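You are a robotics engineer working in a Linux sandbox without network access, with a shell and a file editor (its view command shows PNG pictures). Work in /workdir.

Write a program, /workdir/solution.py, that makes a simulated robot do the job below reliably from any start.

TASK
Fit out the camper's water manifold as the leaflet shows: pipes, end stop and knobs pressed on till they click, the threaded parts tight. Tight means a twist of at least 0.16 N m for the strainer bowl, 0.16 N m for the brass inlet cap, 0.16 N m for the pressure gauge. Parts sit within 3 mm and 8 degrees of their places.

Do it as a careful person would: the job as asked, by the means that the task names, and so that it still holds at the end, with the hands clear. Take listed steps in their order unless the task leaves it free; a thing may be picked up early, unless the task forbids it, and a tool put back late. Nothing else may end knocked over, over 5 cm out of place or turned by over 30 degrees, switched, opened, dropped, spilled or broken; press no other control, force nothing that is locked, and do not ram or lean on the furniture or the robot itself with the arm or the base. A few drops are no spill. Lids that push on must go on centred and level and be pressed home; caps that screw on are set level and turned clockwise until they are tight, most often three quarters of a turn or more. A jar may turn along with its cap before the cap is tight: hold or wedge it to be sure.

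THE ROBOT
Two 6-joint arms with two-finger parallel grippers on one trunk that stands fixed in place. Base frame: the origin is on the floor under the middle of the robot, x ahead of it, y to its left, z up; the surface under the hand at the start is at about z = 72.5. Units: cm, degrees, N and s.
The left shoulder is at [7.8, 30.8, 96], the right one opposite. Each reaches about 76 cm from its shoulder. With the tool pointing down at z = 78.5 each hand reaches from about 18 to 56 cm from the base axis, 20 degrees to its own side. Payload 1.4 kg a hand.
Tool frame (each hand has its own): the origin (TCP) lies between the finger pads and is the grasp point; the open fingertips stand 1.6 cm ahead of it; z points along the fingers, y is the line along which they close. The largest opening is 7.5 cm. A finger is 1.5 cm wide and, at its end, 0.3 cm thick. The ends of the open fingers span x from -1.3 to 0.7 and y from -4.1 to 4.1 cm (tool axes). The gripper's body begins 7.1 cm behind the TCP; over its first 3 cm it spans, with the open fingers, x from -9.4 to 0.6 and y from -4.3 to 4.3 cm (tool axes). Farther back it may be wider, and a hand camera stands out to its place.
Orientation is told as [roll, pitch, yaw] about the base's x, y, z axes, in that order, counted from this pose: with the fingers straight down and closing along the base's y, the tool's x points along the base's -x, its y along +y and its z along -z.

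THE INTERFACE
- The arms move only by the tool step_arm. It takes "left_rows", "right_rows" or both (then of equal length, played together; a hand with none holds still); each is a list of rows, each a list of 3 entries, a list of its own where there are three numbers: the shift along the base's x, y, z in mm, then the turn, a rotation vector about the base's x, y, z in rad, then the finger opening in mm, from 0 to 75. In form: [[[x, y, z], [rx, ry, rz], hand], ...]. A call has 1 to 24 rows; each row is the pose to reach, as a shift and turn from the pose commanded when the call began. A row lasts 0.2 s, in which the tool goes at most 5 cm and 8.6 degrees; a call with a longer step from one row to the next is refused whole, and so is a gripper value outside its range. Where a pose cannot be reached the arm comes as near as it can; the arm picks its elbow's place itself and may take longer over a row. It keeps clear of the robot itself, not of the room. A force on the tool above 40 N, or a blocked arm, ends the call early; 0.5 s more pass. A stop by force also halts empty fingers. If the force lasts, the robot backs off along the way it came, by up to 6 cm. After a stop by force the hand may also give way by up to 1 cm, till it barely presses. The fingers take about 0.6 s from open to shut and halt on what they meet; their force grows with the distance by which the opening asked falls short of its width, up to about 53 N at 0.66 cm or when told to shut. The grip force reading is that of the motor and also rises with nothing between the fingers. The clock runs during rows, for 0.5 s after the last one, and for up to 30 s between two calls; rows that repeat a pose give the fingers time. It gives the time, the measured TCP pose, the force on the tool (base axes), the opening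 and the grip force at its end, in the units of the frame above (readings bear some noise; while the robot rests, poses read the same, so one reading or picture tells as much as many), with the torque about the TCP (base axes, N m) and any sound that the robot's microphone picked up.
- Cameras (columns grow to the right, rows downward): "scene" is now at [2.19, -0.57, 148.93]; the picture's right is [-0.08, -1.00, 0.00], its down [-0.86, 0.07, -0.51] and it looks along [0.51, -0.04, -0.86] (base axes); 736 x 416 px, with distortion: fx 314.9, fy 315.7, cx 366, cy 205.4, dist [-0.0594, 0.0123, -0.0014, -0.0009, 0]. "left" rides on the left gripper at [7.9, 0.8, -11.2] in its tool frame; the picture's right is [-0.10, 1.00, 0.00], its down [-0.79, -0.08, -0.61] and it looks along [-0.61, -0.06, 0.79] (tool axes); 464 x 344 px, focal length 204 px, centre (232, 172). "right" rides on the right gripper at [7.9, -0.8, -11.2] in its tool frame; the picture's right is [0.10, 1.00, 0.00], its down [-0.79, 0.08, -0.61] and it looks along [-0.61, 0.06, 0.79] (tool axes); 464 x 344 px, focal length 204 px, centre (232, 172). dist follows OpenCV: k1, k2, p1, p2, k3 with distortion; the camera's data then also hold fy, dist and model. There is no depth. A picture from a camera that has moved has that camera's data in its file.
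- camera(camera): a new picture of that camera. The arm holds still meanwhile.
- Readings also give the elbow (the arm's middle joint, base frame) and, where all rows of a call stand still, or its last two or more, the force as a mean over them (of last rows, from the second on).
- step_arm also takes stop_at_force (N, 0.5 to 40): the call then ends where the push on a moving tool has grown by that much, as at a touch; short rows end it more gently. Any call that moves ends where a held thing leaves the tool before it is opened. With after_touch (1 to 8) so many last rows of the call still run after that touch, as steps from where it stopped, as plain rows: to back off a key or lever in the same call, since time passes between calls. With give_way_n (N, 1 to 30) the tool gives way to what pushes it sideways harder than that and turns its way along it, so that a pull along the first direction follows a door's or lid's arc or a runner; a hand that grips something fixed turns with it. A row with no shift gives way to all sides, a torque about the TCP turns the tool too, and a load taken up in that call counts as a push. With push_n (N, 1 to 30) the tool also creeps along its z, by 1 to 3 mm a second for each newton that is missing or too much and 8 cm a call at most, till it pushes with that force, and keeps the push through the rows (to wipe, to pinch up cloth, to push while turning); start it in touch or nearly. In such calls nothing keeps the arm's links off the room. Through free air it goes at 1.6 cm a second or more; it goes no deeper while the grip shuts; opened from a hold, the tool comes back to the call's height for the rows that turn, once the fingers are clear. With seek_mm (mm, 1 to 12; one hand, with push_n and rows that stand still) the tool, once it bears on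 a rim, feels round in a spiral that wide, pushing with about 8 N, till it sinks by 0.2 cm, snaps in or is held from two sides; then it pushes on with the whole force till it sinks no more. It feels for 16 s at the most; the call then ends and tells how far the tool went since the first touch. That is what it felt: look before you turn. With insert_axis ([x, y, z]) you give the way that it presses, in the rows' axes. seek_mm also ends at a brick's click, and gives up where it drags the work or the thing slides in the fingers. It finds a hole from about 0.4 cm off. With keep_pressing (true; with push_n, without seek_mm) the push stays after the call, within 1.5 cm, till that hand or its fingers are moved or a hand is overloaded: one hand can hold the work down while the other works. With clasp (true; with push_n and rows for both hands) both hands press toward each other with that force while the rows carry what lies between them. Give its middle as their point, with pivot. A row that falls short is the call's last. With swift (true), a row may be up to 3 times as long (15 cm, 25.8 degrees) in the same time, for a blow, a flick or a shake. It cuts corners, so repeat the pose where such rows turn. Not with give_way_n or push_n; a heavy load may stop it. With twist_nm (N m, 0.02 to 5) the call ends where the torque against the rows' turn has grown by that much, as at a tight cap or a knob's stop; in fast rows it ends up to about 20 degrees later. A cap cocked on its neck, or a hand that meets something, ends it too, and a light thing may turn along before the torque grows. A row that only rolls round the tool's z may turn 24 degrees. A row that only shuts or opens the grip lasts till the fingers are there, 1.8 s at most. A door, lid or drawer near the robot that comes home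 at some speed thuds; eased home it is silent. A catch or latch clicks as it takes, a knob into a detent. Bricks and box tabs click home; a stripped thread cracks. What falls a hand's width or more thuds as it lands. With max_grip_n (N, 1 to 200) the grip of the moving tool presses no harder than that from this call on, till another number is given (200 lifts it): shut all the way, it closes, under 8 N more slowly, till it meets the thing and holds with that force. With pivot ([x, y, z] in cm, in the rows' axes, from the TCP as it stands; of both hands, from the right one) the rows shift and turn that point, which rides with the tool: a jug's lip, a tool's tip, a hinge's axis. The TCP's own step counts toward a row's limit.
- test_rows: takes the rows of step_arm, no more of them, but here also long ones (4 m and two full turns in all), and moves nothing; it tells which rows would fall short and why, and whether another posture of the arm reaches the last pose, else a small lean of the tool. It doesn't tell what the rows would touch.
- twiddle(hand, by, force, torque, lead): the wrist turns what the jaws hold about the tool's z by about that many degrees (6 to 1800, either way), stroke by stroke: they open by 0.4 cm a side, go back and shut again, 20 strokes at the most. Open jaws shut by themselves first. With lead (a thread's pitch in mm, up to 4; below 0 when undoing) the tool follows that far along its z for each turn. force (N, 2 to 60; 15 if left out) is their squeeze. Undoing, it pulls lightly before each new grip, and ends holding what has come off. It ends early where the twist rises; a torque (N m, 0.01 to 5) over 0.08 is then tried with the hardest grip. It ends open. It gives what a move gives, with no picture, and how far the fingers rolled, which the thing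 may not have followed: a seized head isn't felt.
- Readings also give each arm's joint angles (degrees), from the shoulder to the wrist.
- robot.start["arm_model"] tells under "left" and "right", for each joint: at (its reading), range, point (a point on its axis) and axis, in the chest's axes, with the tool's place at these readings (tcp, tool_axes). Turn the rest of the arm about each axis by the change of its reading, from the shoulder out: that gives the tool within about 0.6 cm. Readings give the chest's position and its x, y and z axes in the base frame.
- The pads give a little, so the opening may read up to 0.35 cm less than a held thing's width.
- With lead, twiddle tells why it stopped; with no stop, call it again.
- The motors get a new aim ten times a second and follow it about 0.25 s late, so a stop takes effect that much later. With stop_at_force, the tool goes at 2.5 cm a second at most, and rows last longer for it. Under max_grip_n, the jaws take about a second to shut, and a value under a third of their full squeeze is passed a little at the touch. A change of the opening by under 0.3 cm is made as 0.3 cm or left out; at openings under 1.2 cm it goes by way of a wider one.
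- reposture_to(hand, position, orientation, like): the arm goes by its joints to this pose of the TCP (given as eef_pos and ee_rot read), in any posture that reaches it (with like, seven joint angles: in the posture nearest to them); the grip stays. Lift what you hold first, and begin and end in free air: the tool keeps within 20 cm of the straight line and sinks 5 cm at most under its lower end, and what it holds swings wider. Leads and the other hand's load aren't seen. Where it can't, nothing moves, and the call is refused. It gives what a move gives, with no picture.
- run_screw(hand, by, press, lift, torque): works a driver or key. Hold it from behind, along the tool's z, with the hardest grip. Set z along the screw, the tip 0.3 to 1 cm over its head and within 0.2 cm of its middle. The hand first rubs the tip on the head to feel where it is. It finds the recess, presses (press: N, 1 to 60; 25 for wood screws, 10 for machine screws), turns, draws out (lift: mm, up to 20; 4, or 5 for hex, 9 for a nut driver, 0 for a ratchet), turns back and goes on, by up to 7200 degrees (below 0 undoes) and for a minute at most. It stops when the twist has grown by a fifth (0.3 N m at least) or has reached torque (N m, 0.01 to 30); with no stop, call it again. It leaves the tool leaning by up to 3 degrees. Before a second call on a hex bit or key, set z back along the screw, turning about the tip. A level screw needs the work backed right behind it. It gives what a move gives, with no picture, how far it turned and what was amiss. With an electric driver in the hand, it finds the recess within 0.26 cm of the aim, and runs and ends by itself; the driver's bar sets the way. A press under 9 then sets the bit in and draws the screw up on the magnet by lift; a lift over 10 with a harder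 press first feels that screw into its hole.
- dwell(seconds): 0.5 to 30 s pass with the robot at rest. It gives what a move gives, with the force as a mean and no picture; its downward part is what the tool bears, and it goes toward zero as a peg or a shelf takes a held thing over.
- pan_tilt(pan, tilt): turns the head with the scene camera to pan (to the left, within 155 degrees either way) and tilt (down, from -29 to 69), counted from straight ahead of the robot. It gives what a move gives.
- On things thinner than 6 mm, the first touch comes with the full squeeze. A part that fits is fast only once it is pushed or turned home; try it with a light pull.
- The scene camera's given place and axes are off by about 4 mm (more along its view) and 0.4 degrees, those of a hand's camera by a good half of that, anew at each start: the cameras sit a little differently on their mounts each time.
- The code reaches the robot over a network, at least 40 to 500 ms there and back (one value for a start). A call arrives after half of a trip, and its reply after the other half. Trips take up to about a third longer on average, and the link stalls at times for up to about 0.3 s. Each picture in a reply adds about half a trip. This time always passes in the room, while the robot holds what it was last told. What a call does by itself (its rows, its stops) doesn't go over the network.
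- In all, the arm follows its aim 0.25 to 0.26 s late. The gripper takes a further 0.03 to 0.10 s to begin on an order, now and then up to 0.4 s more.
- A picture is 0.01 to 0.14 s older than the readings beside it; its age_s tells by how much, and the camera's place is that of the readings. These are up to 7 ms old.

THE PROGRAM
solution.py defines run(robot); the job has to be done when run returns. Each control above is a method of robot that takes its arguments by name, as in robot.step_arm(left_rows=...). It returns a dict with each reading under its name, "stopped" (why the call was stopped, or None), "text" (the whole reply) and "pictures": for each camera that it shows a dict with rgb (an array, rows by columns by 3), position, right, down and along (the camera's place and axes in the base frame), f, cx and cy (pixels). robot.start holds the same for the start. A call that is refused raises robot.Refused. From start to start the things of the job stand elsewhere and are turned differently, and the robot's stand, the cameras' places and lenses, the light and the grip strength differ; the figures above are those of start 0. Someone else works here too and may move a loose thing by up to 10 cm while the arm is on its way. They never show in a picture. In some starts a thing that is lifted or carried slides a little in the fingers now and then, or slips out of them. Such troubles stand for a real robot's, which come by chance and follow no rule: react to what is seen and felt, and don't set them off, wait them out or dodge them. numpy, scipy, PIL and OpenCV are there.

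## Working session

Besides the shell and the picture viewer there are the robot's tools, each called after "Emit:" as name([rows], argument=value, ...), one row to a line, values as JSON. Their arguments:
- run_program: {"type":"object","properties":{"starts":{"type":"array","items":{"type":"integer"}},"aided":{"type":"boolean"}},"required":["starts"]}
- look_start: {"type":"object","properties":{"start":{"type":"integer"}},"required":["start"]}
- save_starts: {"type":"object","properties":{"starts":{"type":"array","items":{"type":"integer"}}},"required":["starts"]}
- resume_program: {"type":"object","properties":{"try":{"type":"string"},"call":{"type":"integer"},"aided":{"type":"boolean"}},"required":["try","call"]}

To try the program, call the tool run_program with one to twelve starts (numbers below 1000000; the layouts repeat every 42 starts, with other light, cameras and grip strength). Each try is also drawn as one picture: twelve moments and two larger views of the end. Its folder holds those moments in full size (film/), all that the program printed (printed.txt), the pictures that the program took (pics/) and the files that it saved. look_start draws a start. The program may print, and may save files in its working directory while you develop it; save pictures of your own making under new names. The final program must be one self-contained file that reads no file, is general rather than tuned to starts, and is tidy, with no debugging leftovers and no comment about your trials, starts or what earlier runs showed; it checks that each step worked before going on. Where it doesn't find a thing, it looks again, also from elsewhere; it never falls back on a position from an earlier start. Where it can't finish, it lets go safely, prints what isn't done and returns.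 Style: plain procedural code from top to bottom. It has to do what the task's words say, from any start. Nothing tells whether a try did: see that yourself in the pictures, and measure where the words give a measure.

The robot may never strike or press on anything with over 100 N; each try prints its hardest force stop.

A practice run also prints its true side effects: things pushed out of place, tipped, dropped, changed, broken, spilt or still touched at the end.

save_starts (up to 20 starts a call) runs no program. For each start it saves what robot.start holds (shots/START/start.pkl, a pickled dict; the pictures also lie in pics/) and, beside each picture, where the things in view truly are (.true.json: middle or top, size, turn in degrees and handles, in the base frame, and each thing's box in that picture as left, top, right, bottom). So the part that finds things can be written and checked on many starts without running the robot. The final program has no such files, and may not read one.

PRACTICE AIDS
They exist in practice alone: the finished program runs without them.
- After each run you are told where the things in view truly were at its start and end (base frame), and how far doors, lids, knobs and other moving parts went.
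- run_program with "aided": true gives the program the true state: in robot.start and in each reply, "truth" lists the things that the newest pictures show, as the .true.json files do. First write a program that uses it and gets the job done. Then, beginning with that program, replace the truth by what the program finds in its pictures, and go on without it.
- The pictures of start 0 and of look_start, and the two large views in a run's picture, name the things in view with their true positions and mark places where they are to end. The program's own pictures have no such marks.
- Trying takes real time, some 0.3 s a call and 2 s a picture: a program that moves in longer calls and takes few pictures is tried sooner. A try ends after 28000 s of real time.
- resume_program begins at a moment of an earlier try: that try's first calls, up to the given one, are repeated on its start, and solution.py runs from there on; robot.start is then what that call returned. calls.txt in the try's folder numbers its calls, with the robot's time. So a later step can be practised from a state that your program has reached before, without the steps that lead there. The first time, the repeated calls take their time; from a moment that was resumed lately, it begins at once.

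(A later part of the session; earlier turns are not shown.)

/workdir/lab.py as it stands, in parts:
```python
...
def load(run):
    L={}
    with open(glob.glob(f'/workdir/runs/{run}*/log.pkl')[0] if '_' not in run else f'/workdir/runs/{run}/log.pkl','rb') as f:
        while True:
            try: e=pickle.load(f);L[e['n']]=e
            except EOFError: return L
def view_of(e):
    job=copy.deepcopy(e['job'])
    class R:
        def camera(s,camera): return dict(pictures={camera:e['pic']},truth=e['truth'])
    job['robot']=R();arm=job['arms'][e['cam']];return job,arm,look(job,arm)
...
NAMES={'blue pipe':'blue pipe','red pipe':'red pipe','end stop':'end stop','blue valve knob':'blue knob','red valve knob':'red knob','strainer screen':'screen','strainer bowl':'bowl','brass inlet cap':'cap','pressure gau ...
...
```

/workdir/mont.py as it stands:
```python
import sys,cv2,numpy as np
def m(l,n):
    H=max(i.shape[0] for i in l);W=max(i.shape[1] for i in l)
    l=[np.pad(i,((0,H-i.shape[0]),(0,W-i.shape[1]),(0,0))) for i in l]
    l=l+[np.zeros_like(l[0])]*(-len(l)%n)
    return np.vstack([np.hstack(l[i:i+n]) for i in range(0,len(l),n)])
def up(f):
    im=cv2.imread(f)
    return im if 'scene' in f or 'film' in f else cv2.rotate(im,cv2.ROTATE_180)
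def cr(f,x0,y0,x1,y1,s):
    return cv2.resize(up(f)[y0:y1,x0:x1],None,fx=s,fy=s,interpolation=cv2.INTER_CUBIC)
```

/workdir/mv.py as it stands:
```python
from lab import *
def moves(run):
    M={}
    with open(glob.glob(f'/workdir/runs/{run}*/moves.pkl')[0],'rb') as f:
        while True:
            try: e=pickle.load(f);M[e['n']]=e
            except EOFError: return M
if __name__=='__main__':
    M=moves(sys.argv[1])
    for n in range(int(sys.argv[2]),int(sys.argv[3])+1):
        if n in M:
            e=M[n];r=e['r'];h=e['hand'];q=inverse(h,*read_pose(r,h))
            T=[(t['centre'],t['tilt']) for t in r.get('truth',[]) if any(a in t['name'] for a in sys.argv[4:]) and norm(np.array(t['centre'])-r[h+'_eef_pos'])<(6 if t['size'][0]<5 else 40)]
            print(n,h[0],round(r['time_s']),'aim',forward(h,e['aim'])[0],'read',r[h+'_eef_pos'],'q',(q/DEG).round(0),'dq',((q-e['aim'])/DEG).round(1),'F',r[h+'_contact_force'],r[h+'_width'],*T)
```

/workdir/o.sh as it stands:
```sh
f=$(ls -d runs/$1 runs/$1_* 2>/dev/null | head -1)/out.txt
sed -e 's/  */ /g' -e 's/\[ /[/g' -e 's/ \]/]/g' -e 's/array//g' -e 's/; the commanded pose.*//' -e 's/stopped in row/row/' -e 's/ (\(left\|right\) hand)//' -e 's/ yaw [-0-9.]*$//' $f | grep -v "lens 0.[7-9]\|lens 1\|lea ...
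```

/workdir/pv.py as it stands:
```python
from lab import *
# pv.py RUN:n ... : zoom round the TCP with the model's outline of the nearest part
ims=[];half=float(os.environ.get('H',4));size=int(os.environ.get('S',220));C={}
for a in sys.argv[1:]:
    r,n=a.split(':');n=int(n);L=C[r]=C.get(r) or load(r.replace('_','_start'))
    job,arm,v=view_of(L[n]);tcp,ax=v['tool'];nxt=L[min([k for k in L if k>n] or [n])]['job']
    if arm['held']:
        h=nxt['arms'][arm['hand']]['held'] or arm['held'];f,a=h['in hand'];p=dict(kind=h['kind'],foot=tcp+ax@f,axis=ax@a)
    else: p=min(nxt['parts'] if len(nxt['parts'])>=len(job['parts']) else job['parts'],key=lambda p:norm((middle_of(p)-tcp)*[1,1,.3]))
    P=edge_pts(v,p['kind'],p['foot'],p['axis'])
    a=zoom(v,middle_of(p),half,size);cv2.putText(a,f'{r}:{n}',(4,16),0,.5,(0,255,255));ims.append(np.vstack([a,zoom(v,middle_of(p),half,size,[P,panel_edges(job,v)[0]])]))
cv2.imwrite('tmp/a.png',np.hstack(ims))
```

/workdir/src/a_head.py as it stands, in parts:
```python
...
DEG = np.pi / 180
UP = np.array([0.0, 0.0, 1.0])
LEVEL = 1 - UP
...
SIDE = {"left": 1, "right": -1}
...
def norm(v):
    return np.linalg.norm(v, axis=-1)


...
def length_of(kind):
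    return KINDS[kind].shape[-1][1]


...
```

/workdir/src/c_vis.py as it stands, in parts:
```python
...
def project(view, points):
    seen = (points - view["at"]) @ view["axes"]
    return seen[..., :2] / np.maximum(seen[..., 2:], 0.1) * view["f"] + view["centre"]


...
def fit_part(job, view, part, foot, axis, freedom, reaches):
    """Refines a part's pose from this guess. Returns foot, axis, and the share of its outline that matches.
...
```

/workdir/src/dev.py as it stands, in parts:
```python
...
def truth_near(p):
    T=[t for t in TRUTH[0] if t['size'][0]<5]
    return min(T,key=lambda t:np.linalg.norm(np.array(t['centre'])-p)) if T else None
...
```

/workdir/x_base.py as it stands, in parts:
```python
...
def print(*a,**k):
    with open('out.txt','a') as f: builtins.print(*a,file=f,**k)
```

```bash
cd /workdir && export OMP_NUM_THREADS=1 && cat > t20.py <<'E'
from lab import *
from multiprocessing import Pool
D=pickle.load(open('tmp/loads.pkl','rb'))
def one(i):
    e=D[i];job,arm,view=view_of(e);part=arm['held']
    (tcp,axes),(foot,axis)=view['tool'],part['gripped']
    skew=0.12*(abs(axis[1])>0.2)
    freedom=np.kron(np.eye(2),axes)@np.diag([0.2,0.07,0.2,0.01+skew,0.05+skew,0.01+skew])
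    pn=[t for t in e['truth'] if t['name']=='manifold panel']
    off=(job['origin']-pn[0]['centre'])*LEVEL if pn else None
    R=[]
    for slide in (0,-0.4,-0.8,-1.2,0.4,0.8):
        f,a,s=fit_part(job,view,part,tcp+axes@foot+slide*UP,axes@axis,freedom,(6,3,2))
        c=f+a*length_of(part['kind'])/2;t=truth_near(tcp+axes@(foot+axis*length_of(part['kind'])/2))
        R.append((slide,s,c-t['centre']-(off if pn else 0),np.arccos(a[2])/DEG-t['tilt'],project(view,np.array([f,f+a*length_of(part['kind'])]))))
    return e['run'],e['n'],part['kind'],bool(pn),R
if __name__=='__main__':
    with Pool(2) as p: O=p.map(one,range(len(D)))
    pickle.dump(O,open('tmp/o20.pkl','wb'))
    for run,n,k,pn,R in O:
        b=max(R,key=lambda r:r[1])
        if (b[1]>R[0][1]+0.03 and np.abs(b[4]-R[0][4]).max()>1.5) or (pn and norm(R[0][2])>0.3):
            print(run,n,k,pn,round(R[0][1],2),10*R[0][2],round(R[0][3]),'->',b[0],round(b[1],2),10*b[2],round(b[3]))
E
time python t20.py
```

```text
020_start1 35 end stop True 0.65 [0.54 6.32 1.55] 2 -> 0 0.65 [0.54 6.32 1.55] 2
020_start1 53 end stop True 1.0 [ 1.39  0.16 -2.87] 0 -> 0 1.0 [ 1.39  0.16 -2.87] 0
020_start1 55 end stop True 1.0 [ 1.46  0.12 -3.6 ] -2 -> 0 1.0 [ 1.46  0.12 -3.6 ] -2
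020_start27 55 end stop True 1.0 [-0.1   0.81 -4.05] 1 -> 0 1.0 [-0.1   0.81 -4.05] 1
020_start27 58 end stop True 1.0 [ 0.34  0.47 -3.94] -1 -> 0 1.0 [ 0.34  0.47 -3.94] -1
020_start3 38 end stop True 0.57 [-0.54 -1.72  2.68] 1 -> -0.4 0.59 [-1.19 -2.73  2.  ] 0
020_start3 184 red pipe True 0.65 [ 0.9   0.84 -1.19] 1 -> 0.4 0.77 [1.43 1.2  0.19] 3
020_start3 254 red knob True 0.55 [-0.23  2.    2.73] 1 -> -0.4 0.56 [ 0.96  0.24 -0.87] 0
020_start37 34 end stop True 0.51 [1.15 4.48 1.28] 2 -> -0.4 0.52 [0.63 5.7  0.12] 3
020_start37 51 end stop True 1.0 [ 0.47  0.6  -2.92] -1 -> 0 1.0 [ 0.47  0.6  -2.92] -1
020_start37 53 end stop True 0.98 [ 0.64  0.59 -3.6 ] -1 -> -0.8 1.0 [ 0.76  0.46 -9.67] -1
020_start37 356 bowl True 0.72 [-0.53  0.48 -2.03] 2 -> 0.4 0.81 [-1.55  0.96  0.33] 1
020_start4 56 end stop True 0.91 [ 0.32  0.36 -3.07] -1 -> 0 0.91 [ 0.32  0.36 -3.07] -1
020_start4 275 blue knob True 0.39 [0.34 1.62 2.01] -1 -> -0.8 0.54 [ 2.57 -1.53 -3.71] 0
020_start4 333 screen True 0.63 [ 2.22 -0.12 -1.36] 1 -> 0.8 0.7 [-0.87  0.97  3.12] 5
020_start4 355 bowl True 0.64 [-0.3   0.52 -0.79] -1 -> -0.8 0.71 [ 2.2  -0.08 -3.05] 0
020_start8 37 end stop False 0.34 [-4.05  0.75  6.09] -2 -> -0.4 0.5 [-2.96  1.57  3.08] 3
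020_start8 153 red pipe True 0.6 [ 0.23 -0.09  6.02] 1 -> -0.4 0.86 [-1.18 -0.8   0.05] 2
020_start8 343 screen True 0.96 [ 4.24 -1.8   0.09] -2 -> 0 0.96 [ 4.24 -1.8   0.09] -2
020_start8 346 screen True 0.96 [ 4.58 -1.4  -0.91] -2 -> -0.4 0.97 [ 4.71 -1.46 -1.1 ] -2
020_start8 363 screen True 0.78 [ 4.28 -1.76 -0.6 ] -1 -> -0.4 0.79 [ 4.45 -1.83 -0.8 ] 0
020_start8 380 screen True 0.82 [ 4.18 -2.02 -1.11] -2 -> 0 0.82 [ 4.18 -2.02 -1.11] -2
020_start8 397 screen True 0.77 [ 3.45 -1.46 -0.71] -4 -> 0 0.77 [ 3.45 -1.46 -0.71] -4
021_start1 52 end stop True 1.0 [ 0.84  0.13 -3.75] -2 -> 0 1.0 [ 0.84  0.13 -3.75] -2
021_start1 54 end stop True 1.0 [ 1.14  0.09 -4.46] -3 -> 0 1.0 [ 1.14  0.09 -4.46] -3
021_start10 57 end stop True 0.84 [ 0.28  0.35 -5.35] 1 -> 0.4 0.9 [ 0.23  0.26 -2.18] 1
021_start10 59 end stop True 0.84 [-0.18  0.4  -5.09] -1 -> -0.4 0.85 [-0.4   0.32 -8.02] -1
021_start10 176 red pipe True 0.65 [ 2.16  0.87 -0.7 ] 3 -> 0.4 0.77 [0.7  0.27 0.11] 0
021_start17 211 red pipe True 0.53 [-0.18 -0.35  0.75] 0 -> 0.4 0.57 [-1.13 -1.02  2.32] 2
021_start17 417 bowl True 0.67 [ 0.72 -0.38  0.22] 4 -> -0.8 0.82 [ 2.82 -1.04 -2.8 ] 0
021_start17 542 gauge True 0.49 [ 2.11  2.17 -1.18] -1 -> -0.8 0.56 [ 2.26  3.06 -4.39] 0
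021_start22 39 end stop True 0.5 [ 2.13 -3.23  2.3 ] 1 -> 0.4 0.54 [ 2.77 -2.23  3.2 ] 1
021_start22 66 end stop True 0.82 [ 3.1  -1.94 -0.92] 0 -> 0 0.82 [ 3.1  -1.94 -0.92] 0
021_start22 101 blue pipe True 0.84 [-2.08  1.34  5.84] 1 -> 0 0.84 [-2.08  1.34  5.84] 1
021_start22 103 blue pipe True 0.82 [-2.34  1.76  4.84] -8 -> -1.2 0.91 [ 1.33 -0.28 -0.78] -1
021_start22 120 blue pipe True 0.79 [-2.63  1.89  4.38] -8 -> -1.2 0.9 [ 0.73  0.01 -0.38] -1
021_start22 137 blue pipe True 0.69 [-2.06  1.52  5.15] -9 -> -0.8 0.89 [0.13 0.3  0.3 ] -1
021_start22 154 blue pipe True 0.72 [-2.33  1.44  6.35] -9 -> -0.8 0.87 [-0.22  0.26  0.24] -1
021_start22 163 blue pipe True 0.64 [ 8.71 -6.74 -1.07] 2 -> -0.8 0.93 [ 0.57 -8.57 -7.75] 1
021_start27 54 end stop True 1.0 [ 0.3   0.14 -3.67] 0 -> 0 1.0 [ 0.3   0.14 -3.67] 0
021_start27 57 end stop True 1.0 [-0.03  0.58 -3.01] -1 -> 0 1.0 [-0.03  0.58 -3.01] -1
021_start27 244 red knob True 0.78 [-1.91  2.62  1.97] 2 -> 0 0.78 [-1.91  2.62  1.97] 2
021_start3 60 end stop True 0.83 [-1.22  0.19 -3.16] -1 -> 0 0.83 [-1.22  0.19 -3.16] -1
021_start3 178 red pipe True 0.77 [ 0.77  0.84 -0.56] 1 -> 0.4 0.8 [1.14 1.06 0.79] 3
021_start37 35 end stop True 0.44 [-0.15  1.24 -0.42] 1 -> -0.8 0.48 [-0.58  3.57 -2.77] 5
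021_start37 52 end stop True 1.0 [ 1.59  1.25 -2.75] -1 -> 0 1.0 [ 1.59  1.25 -2.75] -1
021_start37 55 end stop True 0.98 [ 0.91  0.61 -2.82] -1 -> 0.4 1.0 [0.83 0.66 0.07] -1
021_start4 190 red pipe True 0.9 [ 2.75  1.61 -0.62] 1 -> 0 0.9 [ 2.75  1.61 -0.62] 1
021_start4 193 red pipe True 0.93 [ 2.7   1.83 -1.15] -3 -> 0.4 0.94 [ 1.97  1.41 -0.85] -3
021_start4 285 blue knob True 0.45 [-0.61  0.97  1.89] -1 -> -0.8 0.54 [ 2.25 -2.21 -4.37] 0
021_start4 353 screen True 0.59 [ 1.77  0.   -1.35] -1 -> 0.4 0.69 [-0.05  0.36  1.48] -3
021_start4 375 bowl True 0.56 [-0.75  0.53 -0.26] 4 -> -0.4 0.69 [ 0.5   0.41 -1.91] -1
021_start8 217 red knob True 0.62 [-0.86  0.35  0.73] 3 -> -0.4 0.69 [ 1.47  1.51 -2.13] 0
021_start8 348 screen True 0.96 [ 4.57 -0.55 -0.04] 1 -> 0 0.96 [ 4.57 -0.55 -0.04] 1
021_start8 350 screen True 0.96 [ 3.03 -0.81 -0.79] -1 -> 0 0.96 [ 3.03 -0.81 -0.79] -1
real	0m26.079s
user	0m49.816s
sys	0m0.545s
```

```bash
cd /workdir && for r in runs/02[01]_start*; do sh o.sh ${r#runs/} | grep " load " | python -c "
import sys,re
import numpy as np
for l in sys.stdin:
    v=np.array(re.search(r'slid \[(.*?)\]',l).group(1).split(),float)
    if np.linalg.norm(v)>4 or 'MULTI' in l: print('${r#runs/}',l.strip())
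"; done; sh o.sh 021_start17 | sed -n '/PLAN (.cap/,$p' | grep -v "locate\|probe\|stroke" | cut -c1-200 | head -60
```

```text
020_start8 [153] load red pipe ax [3.1 1.4] 0.65 slid [3.04 0.18 5.73] MULTI | err [-0.8 1.1 -1.1] tilt 0 79.0
[654] PLAN ('cap', -4.2, 11.8) left phi 4 y 0.0 pad 0.91 pick 1.5 total 1.76 from [37.26 -0.36] to None
[660] sight cap ax [0. -0. -1.] 0.71 0.55 True | err [1.9 -3.5 0.3] tilt 0 72.5
[660] PLAN ('cap', -4.2, 11.8) right phi -128 y 0.0 pad 2.02 pick 8.33 total 25.91 from [37.19 -0.34] to (([34.37, -24.64, 74.12]), ([-0.5 , 0.87, 0.]))
[666] sight cap ax [0.9 1.5] 0.69 0.41 False | err [6.8 3.5 4.4] tilt 0 72.5
[666] PLAN ('cap', -4.2, 11.8) left phi 0 y 0.0 pad 0.9 pick 1.67 total 1.99 from [37.67 0.33] to None
[672] sight cap ax [0.01 -0. -1.] 0.69 0.56 True | err [1.3 -4. 0.3] tilt 0 72.5
[672] PLAN ('cap', -4.2, 11.8) right phi -128 y 0.0 pad 2.02 pick 8.44 total 26.03 from [37.12 -0.4] to (([34.37, -24.64, 74.12]), ([-0.5 , 0.87, 0.]))
[678] sight cap ax [0.3 0.8] 0.66 0.46 False | err [7.5 3.9 4.4] tilt 0 72.5
[678] PLAN ('cap', -4.2, 11.8) left phi 0 y 0.0 pad 0.9 pick 1.56 total 1.87 from [37.75 0.38] to None
[684] sight cap ax [0.01 -0. -1.] 0.69 0.56 True | err [1.4 -3.9 0.2] tilt 0 72.5
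[684] PLAN ('cap', -4.2, 11.8) right phi -128 y 0.0 pad 2.02 pick 8.47 total 26.06 from [37.13 -0.39] to (([34.37, -24.64, 74.12]), ([-0.5 , 0.87, 0.]))
[690] sight cap ax [0.8 1.3] 0.66 0.46 False | err [6.5 3.8 4.5] tilt 0 72.5
[690] PLAN ('cap', -4.2, 11.8) left phi 0 y 0.0 pad 0.9 pick 1.64 total 1.96 from [37.64 0.36] to None
[696] sight cap ax [0.01 -0. -1.] 0.69 0.51 True | err [1.4 -3.9 0.4] tilt 0 72.5
[696] PLAN ('cap', -4.2, 11.8) right phi -128 y 0.0 pad 2.02 pick 8.49 total 26.08 from [37.13 -0.39] to (([34.37, -24.64, 74.12]), ([-0.5 , 0.87, 0.]))
[702] sight cap ax [0.6 0.8] 0.67 0.49 False | err [6.4 4.6 4.3] tilt 0 72.5
[702] SETBACK the cap would not come to lie so that it can be fitted
[706] PLAN ('cap', -4.2, 11.8) left phi 4 y 0.0 pad 0.91 pick 1.5 total 1.76 from [37.21 -0.29] to None
[710] sight cap ax [0.01 -0. -1.] 0.7 0.58 True | err [1.7 -3.6 0.3] tilt 0 72.5
[710] PLAN ('cap', -4.2, 11.8) left phi -128 y 0.0 pad 2.02 pick 8.77 total 26.72 from [37.17 -0.36] to (([35.37, 16.64, 74.12]), ([-0.5 , -0.87, 0.]))
[713] sight cap ax [0.2 -0.5] 0.8 0.59 True | err [2.7 -4.2 0.5] tilt 0 72.5
[713] PLAN ('cap', -4.2, 11.8) left phi 4 y 0.0 pad 0.91 pick 1.4 total 1.66 from [37.27 -0.42] to None
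[716] sight cap ax [0.01 -0. -1.] 0.71 0.56 True | err [1.9 -3.5 0.2] tilt 0 72.5
[716] PLAN ('cap', -4.2, 11.8) right phi -128 y 0.0 pad 2.02 pick 9.0 total 26.57 from [37.19 -0.35] to (([34.37, -24.64, 74.12]), ([-0.5 , 0.87, 0.]))
[722] sight cap ax [-0.3 -0.4] 0.55 0.57 False | err [8.8 4.4 6.1] tilt 0 72.5
[722] PLAN ('cap', -4.2, 11.8) left phi 4 y 0.0 pad 0.91 pick 1.57 total 1.83 from [37.89 0.44] to None
[728] sight cap ax [0.01 -0. -1.] 0.7 0.53 True | err [1.6 -4. 0.3] tilt 0 72.5
[728] PLAN ('cap', -4.2, 11.8) left phi -128 y 0.0 pad 2.02 pick 8.77 total 26.72 from [37.15 -0.4] to (([35.37, 16.64, 74.12]), ([-0.5 , -0.87, 0.]))
[731] sight cap ax [0.2 -0.4] 0.8 0.59 True | err [3. -4. 0.4] tilt 0 72.5
[731] PLAN ('cap', -4.2, 11.8) left phi 4 y 0.0 pad 0.91 pick 1.42 total 1.69 from [37.3 -0.39] to None
[734] sight cap ax [0.01 -0. -1.] 0.7 0.48 True | err [2.1 -3.4 0.4] tilt 0 72.5
[734] PLAN ('cap', -4.2, 11.8) left phi -128 y 0.0 pad 2.02 pick 8.8 total 26.76 from [37.2 -0.34] to (([35.37, 16.64, 74.12]), ([-0.5 , -0.87, 0.]))
[737] sight cap ax [0.1 -0.2] 0.79 0.58 True | err [3.2 -4.1 0.5] tilt 0 72.5
[737] SETBACK the cap would not come to lie so that it can be fitted
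[741] PLAN ('cap', -4.2, 11.8) left phi 4 y 0.0 pad 0.91 pick 1.5 total 1.76 from [37.21 -0.5] to None
[745] sight cap ax [0.01 -0. -1.] 0.68 0.61 True | err [1.8 -3.4 0.3] tilt 0 72.5
[745] PLAN ('cap', -4.2, 11.8) right phi -128 y 0.0 pad 2.02 pick 10.81 total 28.37 from [37.17 -0.34] to (([34.37, -24.64, 74.12]), ([-0.5 , 0.87, 0.]))
[751] sight cap ax [0.8 1.] 0.66 0.51 False | err [4.7 2.8 3.1] tilt 0 72.5
[751] PLAN ('cap', -4.2, 11.8) left phi 0 y 0.0 pad 0.9 pick 1.63 total 1.95 from [37.46 0.27] to None
[757] sight cap ax [0.01 -0. -1.] 0.67 0.57 True | err [1.5 -3.7 0.3] tilt 0 72.5
[757] PLAN ('cap', -4.2, 11.8) right phi -128 y 0.0 pad 2.02 pick 10.45 total 28.04 from [37.14 -0.37] to (([34.37, -24.64, 74.12]), ([-0.5 , 0.87, 0.]))
[763] sight cap ax [0.7 0.6] 0.66 0.55 False | err [4.3 3.4 3.2] tilt 0 72.5
[763] PLAN ('cap', -4.2, 11.8) left phi 0 y 0.0 pad 0.9 pick 1.6 total 1.91 from [37.42 0.34] to None
[769] sight cap ax [0.01 -0. -1.] 0.69 0.49 True | err [1.7 -3.7 0.3] tilt 0 72.5
[769] PLAN ('cap', -4.2, 11.8) right phi -128 y 0.0 pad 2.02 pick 10.72 total 28.31 from [37.16 -0.37] to (([34.37, -24.64, 74.12]), ([-0.5 , 0.87, 0.]))
[775] sight cap ax [1.1 0.3] 0.67 0.58 False | err [4.3 3.4 3.2] tilt 0 72.5
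[775] PLAN ('cap', -4.2, 11.8) left phi 8 y 0.0 pad 0.93 pick 1.69 total 1.97 from [37.41 0.34] to None
[781] sight cap ax [0.3 -0.7] 0.8 0.87 True | err [2.8 -3.5 0.6] tilt 0 72.5
[784] sight cap ax [0.01 0. -1.] 0.72 0.59 True | err [1.8 -3.4 0.3] tilt 0 72.5
[784] PLAN ('cap', -4.2, 11.8) left phi -128 y 0.0 pad 2.02 pick 10.08 total 28.0 from [37.17 -0.34] to (([35.37, 16.64, 74.12]), ([-0.5 , -0.87, 0.]))
[787] sight cap ax [0.4 -0.5] 0.79 0.58 True | err [2.8 -3.8 0.5] tilt 0 72.5
[787] SETBACK the cap would not come to lie so that it can be fitted
[791] PLAN ('cap', -4.2, 11.8) left phi 4 y 0.0 pad 0.91 pick 1.52 total 1.78 from [37.21 -0.5] to None
[795] sight cap ax [0.01 -0. -1.] 0.69 0.63 True | err [1.9 -3.3 0.2] tilt 0 72.5
[795] PLAN ('cap', -4.2, 11.8) right phi -128 y 0.0 pad 2.02 pick 10.6 total 28.16 from [37.18 -0.33] to (([34.37, -24.64, 74.12]), ([-0.5 , 0.87, 0.]))
[801] sight cap ax [0.9 -0.1] 0.67 0.51 False | err [4.3 4.3 3.1] tilt 0 72.5
[801] PLAN ('cap', -4.2, 11.8) left phi 8 y 0.0 pad 0.93 pick 1.62 total 1.9 from [37.42 0.43] to None
[807] sight cap ax [0.2 -0.8] 0.78 0.85 True | err [2.6 -3.5 0.6] tilt 0 72.5
[810] low cap ax [0.2 -0.7] 0.87 by [0.13 0.12 0.63] 0.0 | err [2.8 -3.4 1.3] tilt 0 72.5
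[815] >> {} ['row 7: the held thing left the tool C=M'] [40.11, 3.51, 82.79] F [0.4, -0.8, 0.0] M [-0.01, 0.0, 0.01] w 0.0 43.6
```

```bash
cd /workdir && export OMP_NUM_THREADS=1; sh o.sh 021_start17 | sed -n '/^\[810\]/,$p' | grep -v "locate\|probe\|stroke" | cut -c1-150 | head -40; python mv.py 021_start17 811 817 cap | cut -c1-220;  H=3.5 S=260 python pv.py 021_17:660 021_17:666 021_17:713 021_17:807
```

```text
[810] low cap ax [0.2 -0.7] 0.87 by [0.13 0.12 0.63] 0.0 | err [2.8 -3.4 1.3] tilt 0 72.5
[815] >> {} ['row 7: the held thing left the tool C=M'] [40.11, 3.51, 82.79] F [0.4, -0.8, 0.0] M [-0.01, 0.0, 0.01] w 0.0 43.6
[815] SETBACK the left arm was stopped: row 7: the held thing left the tool
[818] PLAN ('cap', -4.2, 11.8) left phi 4 y 0.0 pad 0.91 pick 1.57 total 1.82 from [37.66 0.2] to None
[822] sight cap ax [-0. 0. -1.] 0.68 0.5 True | err [1.7 -3.7 0.] tilt 0 72.5
[822] PLAN ('cap', -4.2, 11.8) right phi -128 y 0.0 pad 2.02 pick 8.24 total 25.81 from [37.57 0.23] to (([34.37, -24.64, 74.12]), ([-0.5 , 0.87, 0.])
[828] sight cap ax [-0.4 -0.6] 0.56 0.82 False | err [6.7 2.3 6.5] tilt 0 72.5
[828] PLAN ('cap', -4.2, 11.8) left phi 4 y 0.0 pad 0.91 pick 1.67 total 1.93 from [38.07 0.84] to None
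[834] sight cap ax [0.01 -0. -1.] 0.68 0.54 True | err [1.2 -3.7 0.2] tilt 0 72.5
[834] PLAN ('cap', -4.2, 11.8) right phi -128 y 0.0 pad 2.02 pick 10.94 total 28.53 from [37.51 0.23] to (([34.37, -24.64, 74.12]), ([-0.5 , 0.87, 0.]
[840] sight cap ax [0.2 1.3] 0.66 0.53 False | err [4.9 2.2 3.5] tilt 0 72.5
[840] PLAN ('cap', -4.2, 11.8) left phi 0 y 0.0 pad 0.9 pick 1.56 total 1.89 from [37.89 0.8] to None
[846] sight cap ax [0.01 -0. -1.] 0.69 0.49 True | err [1.5 -3.5 0.3] tilt 0 72.5
[846] PLAN ('cap', -4.2, 11.8) right phi -128 y 0.0 pad 2.02 pick 10.71 total 28.29 from [37.54 0.25] to (([34.37, -24.64, 74.12]), ([-0.5 , 0.87, 0.]
[852] sight cap ax [0.7 0.8] 0.67 0.53 False | err [3.6 3.6 3.2] tilt 0 72.5
[852] PLAN ('cap', -4.2, 11.8) left phi 0 y 0.0 pad 0.9 pick 1.62 total 1.95 from [37.75 0.95] to None
[858] sight cap ax [0. 0. -1.] 0.69 0.52 True | err [1.4 -3.8 0.1] tilt 0 72.5
[858] PLAN ('cap', -4.2, 11.8) right phi -128 y 0.0 pad 2.02 pick 8.68 total 26.27 from [37.54 0.21] to (([34.37, -24.64, 74.12]), ([-0.5 , 0.87, 0.])
[864] sight cap ax [-0.2 -1.4] 0.56 0.8 False | err [9. 2.8 6.1] tilt 0 72.5
[864] SETBACK the cap would not come to lie so that it can be fitted
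[868] PLAN ('cap', -4.2, 11.8) left phi 4 y 0.0 pad 0.91 pick 1.57 total 1.82 from [37.66 0.2] to None
[872] sight cap ax [0.01 -0. -1.] 0.7 0.57 True | err [1.6 -3.4 0.2] tilt 0 72.5
[872] PLAN ('cap', -4.2, 11.8) right phi -128 y 0.0 pad 2.02 pick 11.29 total 28.85 from [37.55 0.26] to (([34.37, -24.64, 74.12]), ([-0.5 , 0.87, 0.]
[878] sight cap ax [0.7 0.5] 0.68 0.48 False | err [3.9 3.2 3.5] tilt 0 72.5
[878] PLAN ('cap', -4.2, 11.8) left phi 0 y 0.0 pad 0.9 pick 1.61 total 1.94 from [37.78 0.91] to None
[884] sight cap ax [0. -0. -1.] 0.68 0.52 True | err [1.4 -3.6 0.2] tilt 0 72.5
[884] PLAN ('cap', -4.2, 11.8) left phi -128 y 0.0 pad 2.02 pick 8.89 total 26.87 from [37.54 0.24] to (([35.37, 16.64, 74.12]), ([-0.5 , -0.87, 0.]))
[887] sight cap ax [-0.4 0.2] 0.75 0.89 True | err [1.3 -3.6 1.1] tilt 0 72.5
[887] PLAN ('cap', -4.2, 11.8) left phi 8 y 0.0 pad 0.93 pick 1.52 total 1.79 from [37.54 0.23] to None
[890] sight cap ax [0.2 -0.4] 0.76 0.93 True | err [2.3 -3.5 0.6] tilt 0 72.5
[893] low cap ax [0.2 -0.5] 0.87 by [-0.5 -0.54 0.64] 0.0 | err [1.8 -4.1 1.2] tilt 0 72.5
[899] load cap ax [-0.1 0.4] 0.71 slid [0.34 0.11 -0.07] | err [2.2 -2.9 0.3] tilt 1 80.2
[901] load cap ax [1.6 -0.4] 0.68 slid [0.9 -0.02 -0.01] | err [1.8 -2.5 0.4] tilt 0 78.4
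[903] entered 1 [-1.45 -1.4 -4.33]
[905] pull [-0.12 -0.01 -0.41]
[908] SITS cap ax [1. -0.1] 0.75 [0.6 -0.52 5.27] | err [2.7 -2.9 -1.4] tilt 0 77.4
[908] STROKES left phi 12 pad 0.0 arc 152 33.66
[979] >> {'twist_nm': 0.25} ['row 3: the torque grew by the amount asked C=M'] [45.24, 10.11, 78.19] F [-0.2, 0.7, -0.4] M [0.03, -0.01, -0.17] w 3.16
[994] SITS cap ax [-0.2 -0.1] 0.79 [-0.36 -0.28 1.18] | err [1.7 -2.5 0.5] tilt 0 76.7
811 l 2653 aim [37.52  0.5  74.56] read [37.6, 0.35, 74.61] q [-43.  55. -13. -47.   3.  10.] dq [-0.1  0.  -0.2 -0.1  0.1 -0. ] F [-1.6, 0.8, 0.3] 5.02 ([37.0, 0.0, 73.2], 0)
812 l 2657 aim [37.52  0.5  74.56] read [37.42, 0.47, 74.55] q [-43.  55. -13. -47.   3.  10.] dq [-0.1  0.1 -0.2  0.3 -0.  -0. ] F [-2.5, 1.8, 0.3] 5.02 ([37.0, 0.0, 73.2], 0)
813 l 2659 aim [37.48  0.49 74.56] read [37.45, 0.5, 74.58] q [-43.  55. -13. -47.   3.  10.] dq [-0.  -0.1  0.1  0.  -0.  -0.1] F [-1.0, 0.9, 0.5] 3.16 ([37.1, 0.0, 73.3], 0)
814 l 2661 aim [37.48  0.49 77.56] read [37.24, 0.78, 76.75] q [-43.  53. -14. -42.   3.  10.] dq [ 0.   0.9  0.3 -0.3  0.  -0. ] F [1.6, -1.6, -0.4] 3.16 ([36.8, 0.2, 75.4], 1)
815 l 2663 aim [45.38 10.06 81.98] read [40.11, 3.51, 82.79] q [-38.  49. -20. -32.   3.  12.] dq [-11.3  -1.3   0.7   2.   -0.   -3.4] F [0.4, -0.8, 0.0] 0.0
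816 l 2667 aim [40.14 39.1  91.7 ] read [40.3, 39.14, 91.24] q [ 15.  30.  -7. -22.   2.   7.] dq [-0.2  0.6  0.1 -0.6  0.3 -0.1] F [1.8, 0.1, -0.1] 3.0
817 l 2671 aim [14.69 52.75 98.02] read [14.9, 52.99, 97.93] q [ 69.   7.   8. -12.   1.   2.] dq [-0.3  0.5 -0.4 -0.2  0.1  0.1] F [0.1, 1.5, 1.1] 3.0
```

View /workdir/tmp/a.png

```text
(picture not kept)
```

```bash
cd /workdir && export OMP_NUM_THREADS=1; for s in 3 37 27; do echo == $s; sh o.sh 021_start$s | sed -n '/PLAN (.gauge/,$p' | grep -v "locate\|probe\|stroke\|SETB" | sed "s/('gauge', -3.8, -14.0) //" | cut -c1-130 | head -16; done
```

```text
== 3
[453] PLAN right phi 12 y 0.0 pad 0.27 pick 3.89 total 4.27 from [35.23 -31.61] to None
[459] sight gauge ax [-0.4 0.2] 0.78 0.48 False | err [-15.4 -9.2 -1.4] tilt 46 71.1
[462] sight gauge ax [0.39 0.61 0.69] 0.47 0.12 False | err [-8.9 -12. -0.1] tilt 46 71.1
[465] PLAN right phi 12 y 0.0 pad 0.27 pick 3.89 total 4.27 from [35.28 -31.51] to None
[469] sight gauge ax [-0.4 -0.] 0.78 0.48 False | err [-15. -9.2 -1.3] tilt 46 71.1
[472] sight gauge ax [0.07 0.72 0.7] 0.44 0.18 False | err [-13.4 -6.4 0.6] tilt 46 71.1
[476] PLAN right phi 12 y 0.0 pad 0.27 pick 3.91 total 4.29 from [35.28 -31.51] to None
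[480] sight gauge ax [-0.4 0.1] 0.78 0.48 False | err [-15.1 -9.1 -1.2] tilt 46 71.1
[483] sight gauge ax [0.46 0.56 0.69] 0.48 0.25 True | err [-12.5 -9.6 0.2] tilt 46 71.1
[483] PLAN right phi 32 y 0.0 pad 0.0 pick 2.67 total 4.18 from [34.65 -30.24] to None
[486] sight gauge ax [-0. 0.2] 0.74 0.5 False | err [-16.9 -9.1 -1.2] tilt 46 71.1
[489] sight gauge ax [0.7 -0.18 0.69] 0.48 0.16 True | err [-9.5 -11.3 1.] tilt 46 71.1
[492] PLAN right phi 12 y 0.0 pad 0.27 pick 3.91 total 4.29 from [35.28 -31.51] to None
[496] sight gauge ax [-0.2 -0.1] 0.79 0.47 False | err [-15.7 -9.4 -1.6] tilt 46 71.1
[499] sight gauge ax [0.35 0.63 0.69] 0.47 0.2 True | err [-12.6 -15.5 0.2] tilt 46 71.1
[502] PLAN right phi 12 y 0.0 pad 0.27 pick 3.91 total 4.29 from [35.28 -31.51] to None
== 37
[483] PLAN right phi 0 y 0.0 pad 0.0 pick 1.92 total 2.37 from [37.2 -40.77] to None
[489] sight gauge ax [0.27 0.67 0.69] 0.54 0.29 False | err [-7.3 -0.2 -2.8] tilt 92 72.1
[489] PLAN right phi 24 y 0.0 pad 0.0 pick 1.47 total 2.49 from [34.69 -44.09] to None
[492] sight gauge ax [-0.97 -0.24 -0.05] 0.41 0.52 False | err [1.5 4.6 0.6] tilt 92 72.1
[492] PLAN right phi -44 y 0.0 pad 0.0 pick 1.58 total 6.19 from [37.75 -42.02] to None
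[495] sight gauge ax [0.69 0.21 0.69] 0.57 0.32 True | err [-10.4 3.7 -6.1] tilt 92 72.1
[495] PLAN right phi 24 y 0.0 pad 0.0 pick 0.87 total 1.91 from [33.65 -42.9] to None
[498] sight gauge ax [-0.97 -0.23 -0.05] 0.43 0.59 False | err [-0.3 5.7 1.] tilt 92 72.1
[498] PLAN right phi -44 y 0.0 pad 0.0 pick 1.63 total 6.19 from [37.58 -41.93] to None
[501] sight gauge ax [0.69 0.21 0.69] 0.56 0.32 True | err [-10.5 3.5 -6.4] tilt 92 72.1
[501] PLAN right phi 24 y 0.0 pad 0.0 pick 0.88 total 1.92 from [33.64 -42.92] to None
[504] sight gauge ax [-0.97 -0.23 -0.04] 0.43 0.54 False | err [-0.7 4.8 0.9] tilt 92 72.1
[504] PLAN right phi -40 y 0.0 pad 0.0 pick 2.08 total 6.12 from [37.53 -42.01] to None
[508] sight gauge ax [0.7 0.18 0.69] 0.59 0.38 True | err [-10.3 4. -6.3] tilt 92 72.1
[508] PLAN right phi 24 y 0.0 pad 0.0 pick 0.88 total 1.93 from [33.65 -42.82] to None
[512] sight gauge ax [-0.97 -0.23 -0.04] 0.42 0.59 False | err [-0.3 5.5 1.] tilt 92 72.1
== 27
[480] PLAN right phi 12 y 0.0 pad 0.0 pick 0.2 total 0.6 from [55.98 -40.03] to None
[488] PLAN right phi 76 y 0.0 pad 0.0 pick 0.64 total 9.53 from [62.63 -39.03] to (([31.91, -20.37, 72.95]), ([0.62, -0.36, 0.69])
[492] sight gauge ax [0.68 -0.22 0.7] 0.35 0.05 False | err [-23.9 -0.5 -2.2] tilt 180 72.5
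[496] PLAN right phi 76 y 0.0 pad 0.0 pick 3.13 total 12.02 from [62.63 -39.03] to (([31.91, -20.37, 72.95]), ([0.62, -0.36, 0.69]
[503] PLAN right phi 72 y 0.48 pad 3.5 pick 4.77 total 13.82 from [62.63 -39.03] to (([34.63, -1.09, 72.95]), ([-0.36, 0.62, 0.69]
[507] sight gauge ax [0.49 -0.53 0.69] 0.36 0.08 False | err [-20.7 3.1 -2.3] tilt 180 72.5
[510] PLAN right phi 72 y -0.48 pad 3.5 pick 5.29 total 14.22 from [62.63 -39.03] to (([31.91, -20.37, 72.95]), ([0.62, -0.36, 0.6
[518] PLAN right phi 92 y 0.0 pad 0.0 pick 5.1 total 14.91 from [62.63 -39.03] to (([31.91, -20.37, 72.95]), ([0.62, -0.36, 0.69])
```

```bash
cd /workdir && export OMP_NUM_THREADS=1; cat > hist.py <<'E'
from mv import *
# hist.py RUN: things that moved while not in a hand
for run in sys.argv[1:]:
    M=moves(run);L=load(run);S=[]
    for n in sorted({*M,*L}):
        T=(M[n]['r'].get('truth') if n in M else L[n]['truth']) or []
        if n in M: r=M[n]['r']
        for t in T:
            if t['name'] not in NAMES: continue
            c=np.array(t['centre'])
            if n>1 and min(norm(c-r[h+'_eef_pos']) for h in SIDE)<5.5: continue
            if c[2]>77.3: continue
            if not any(a==t['name'] and norm(b-c)<0.7 and abs(d-t['tilt'])<10 for a,b,d in S):
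                if sum(a==t['name'] for a,_,_ in S)>=(2 if 'pipe' in t['name'] or 'knob' in t['name'] else 1) and t['name']!='end stop' or t['tilt']>10 and t['name']!='end stop': print(run,n,t['name'],t['centre'],t['tilt'])
                S.append((t['name'],c,t['tilt']))
E
python hist.py $(cd runs; ls -d 021_start*); H=5 S=250 python pv.py 021_3:459 021_3:462 021_37:489 021_37:492 021_37:495 021_27:492
```

```text
021_start1 4 strainer screen [61.1, 27.7, 74.3] 0
021_start1 4 blue pipe [44.6, -21.1, 76.3] 0
021_start1 4 blue valve knob [40.0, 27.8, 73.6] 0
021_start1 4 blue pipe [49.1, -24.0, 76.3] 0
021_start1 4 blue valve knob [34.5, 31.9, 73.6] 0
021_start1 4 red pipe [41.0, -26.6, 76.3] 0
021_start1 4 red valve knob [53.9, 26.8, 73.6] 0
021_start1 4 red pipe [45.5, -29.5, 76.3] 0
021_start1 4 red valve knob [50.9, 38.0, 73.6] 0
021_start1 4 strainer bowl [38.3, 18.7, 74.7] 0
021_start1 4 brass inlet cap [61.7, -21.2, 73.2] 0
021_start1 4 pressure gauge [41.6, -7.1, 74.2] 0
021_start1 815 brass inlet cap [37.4, 0.6, 73.2] 0
021_start17 815 brass inlet cap [37.4, 0.6, 73.2] 0
021_start27 483 pressure gauge [65.2, -39.6, 74.3] 180
021_start3 1 pressure gauge [35.9, -42.9, 74.6] 92
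021_start3 7 strainer screen [64.1, 24.2, 74.3] 0
021_start3 7 blue pipe [40.8, -23.7, 76.3] 0
021_start3 7 blue valve knob [36.4, 25.6, 73.6] 0
021_start3 7 blue pipe [46.0, -22.2, 76.3] 0
021_start3 7 blue valve knob [30.9, 30.1, 73.6] 0
021_start3 7 red pipe [42.5, -30.0, 76.3] 0
021_start3 7 red valve knob [57.6, 29.4, 73.6] 0
021_start3 7 red pipe [47.8, -28.6, 76.3] 0
021_start3 7 red valve knob [47.2, 30.4, 73.6] 0
021_start3 7 strainer bowl [34.9, 16.9, 74.7] 0
021_start3 7 brass inlet cap [35.0, 0.6, 73.2] 0
021_start3 7 pressure gauge [36.7, -28.3, 74.1] 46
021_start37 1 pressure gauge [35.9, -42.9, 74.6] 92
021_start4 303 blue valve knob [49.5, 41.0, 73.6] 0
```

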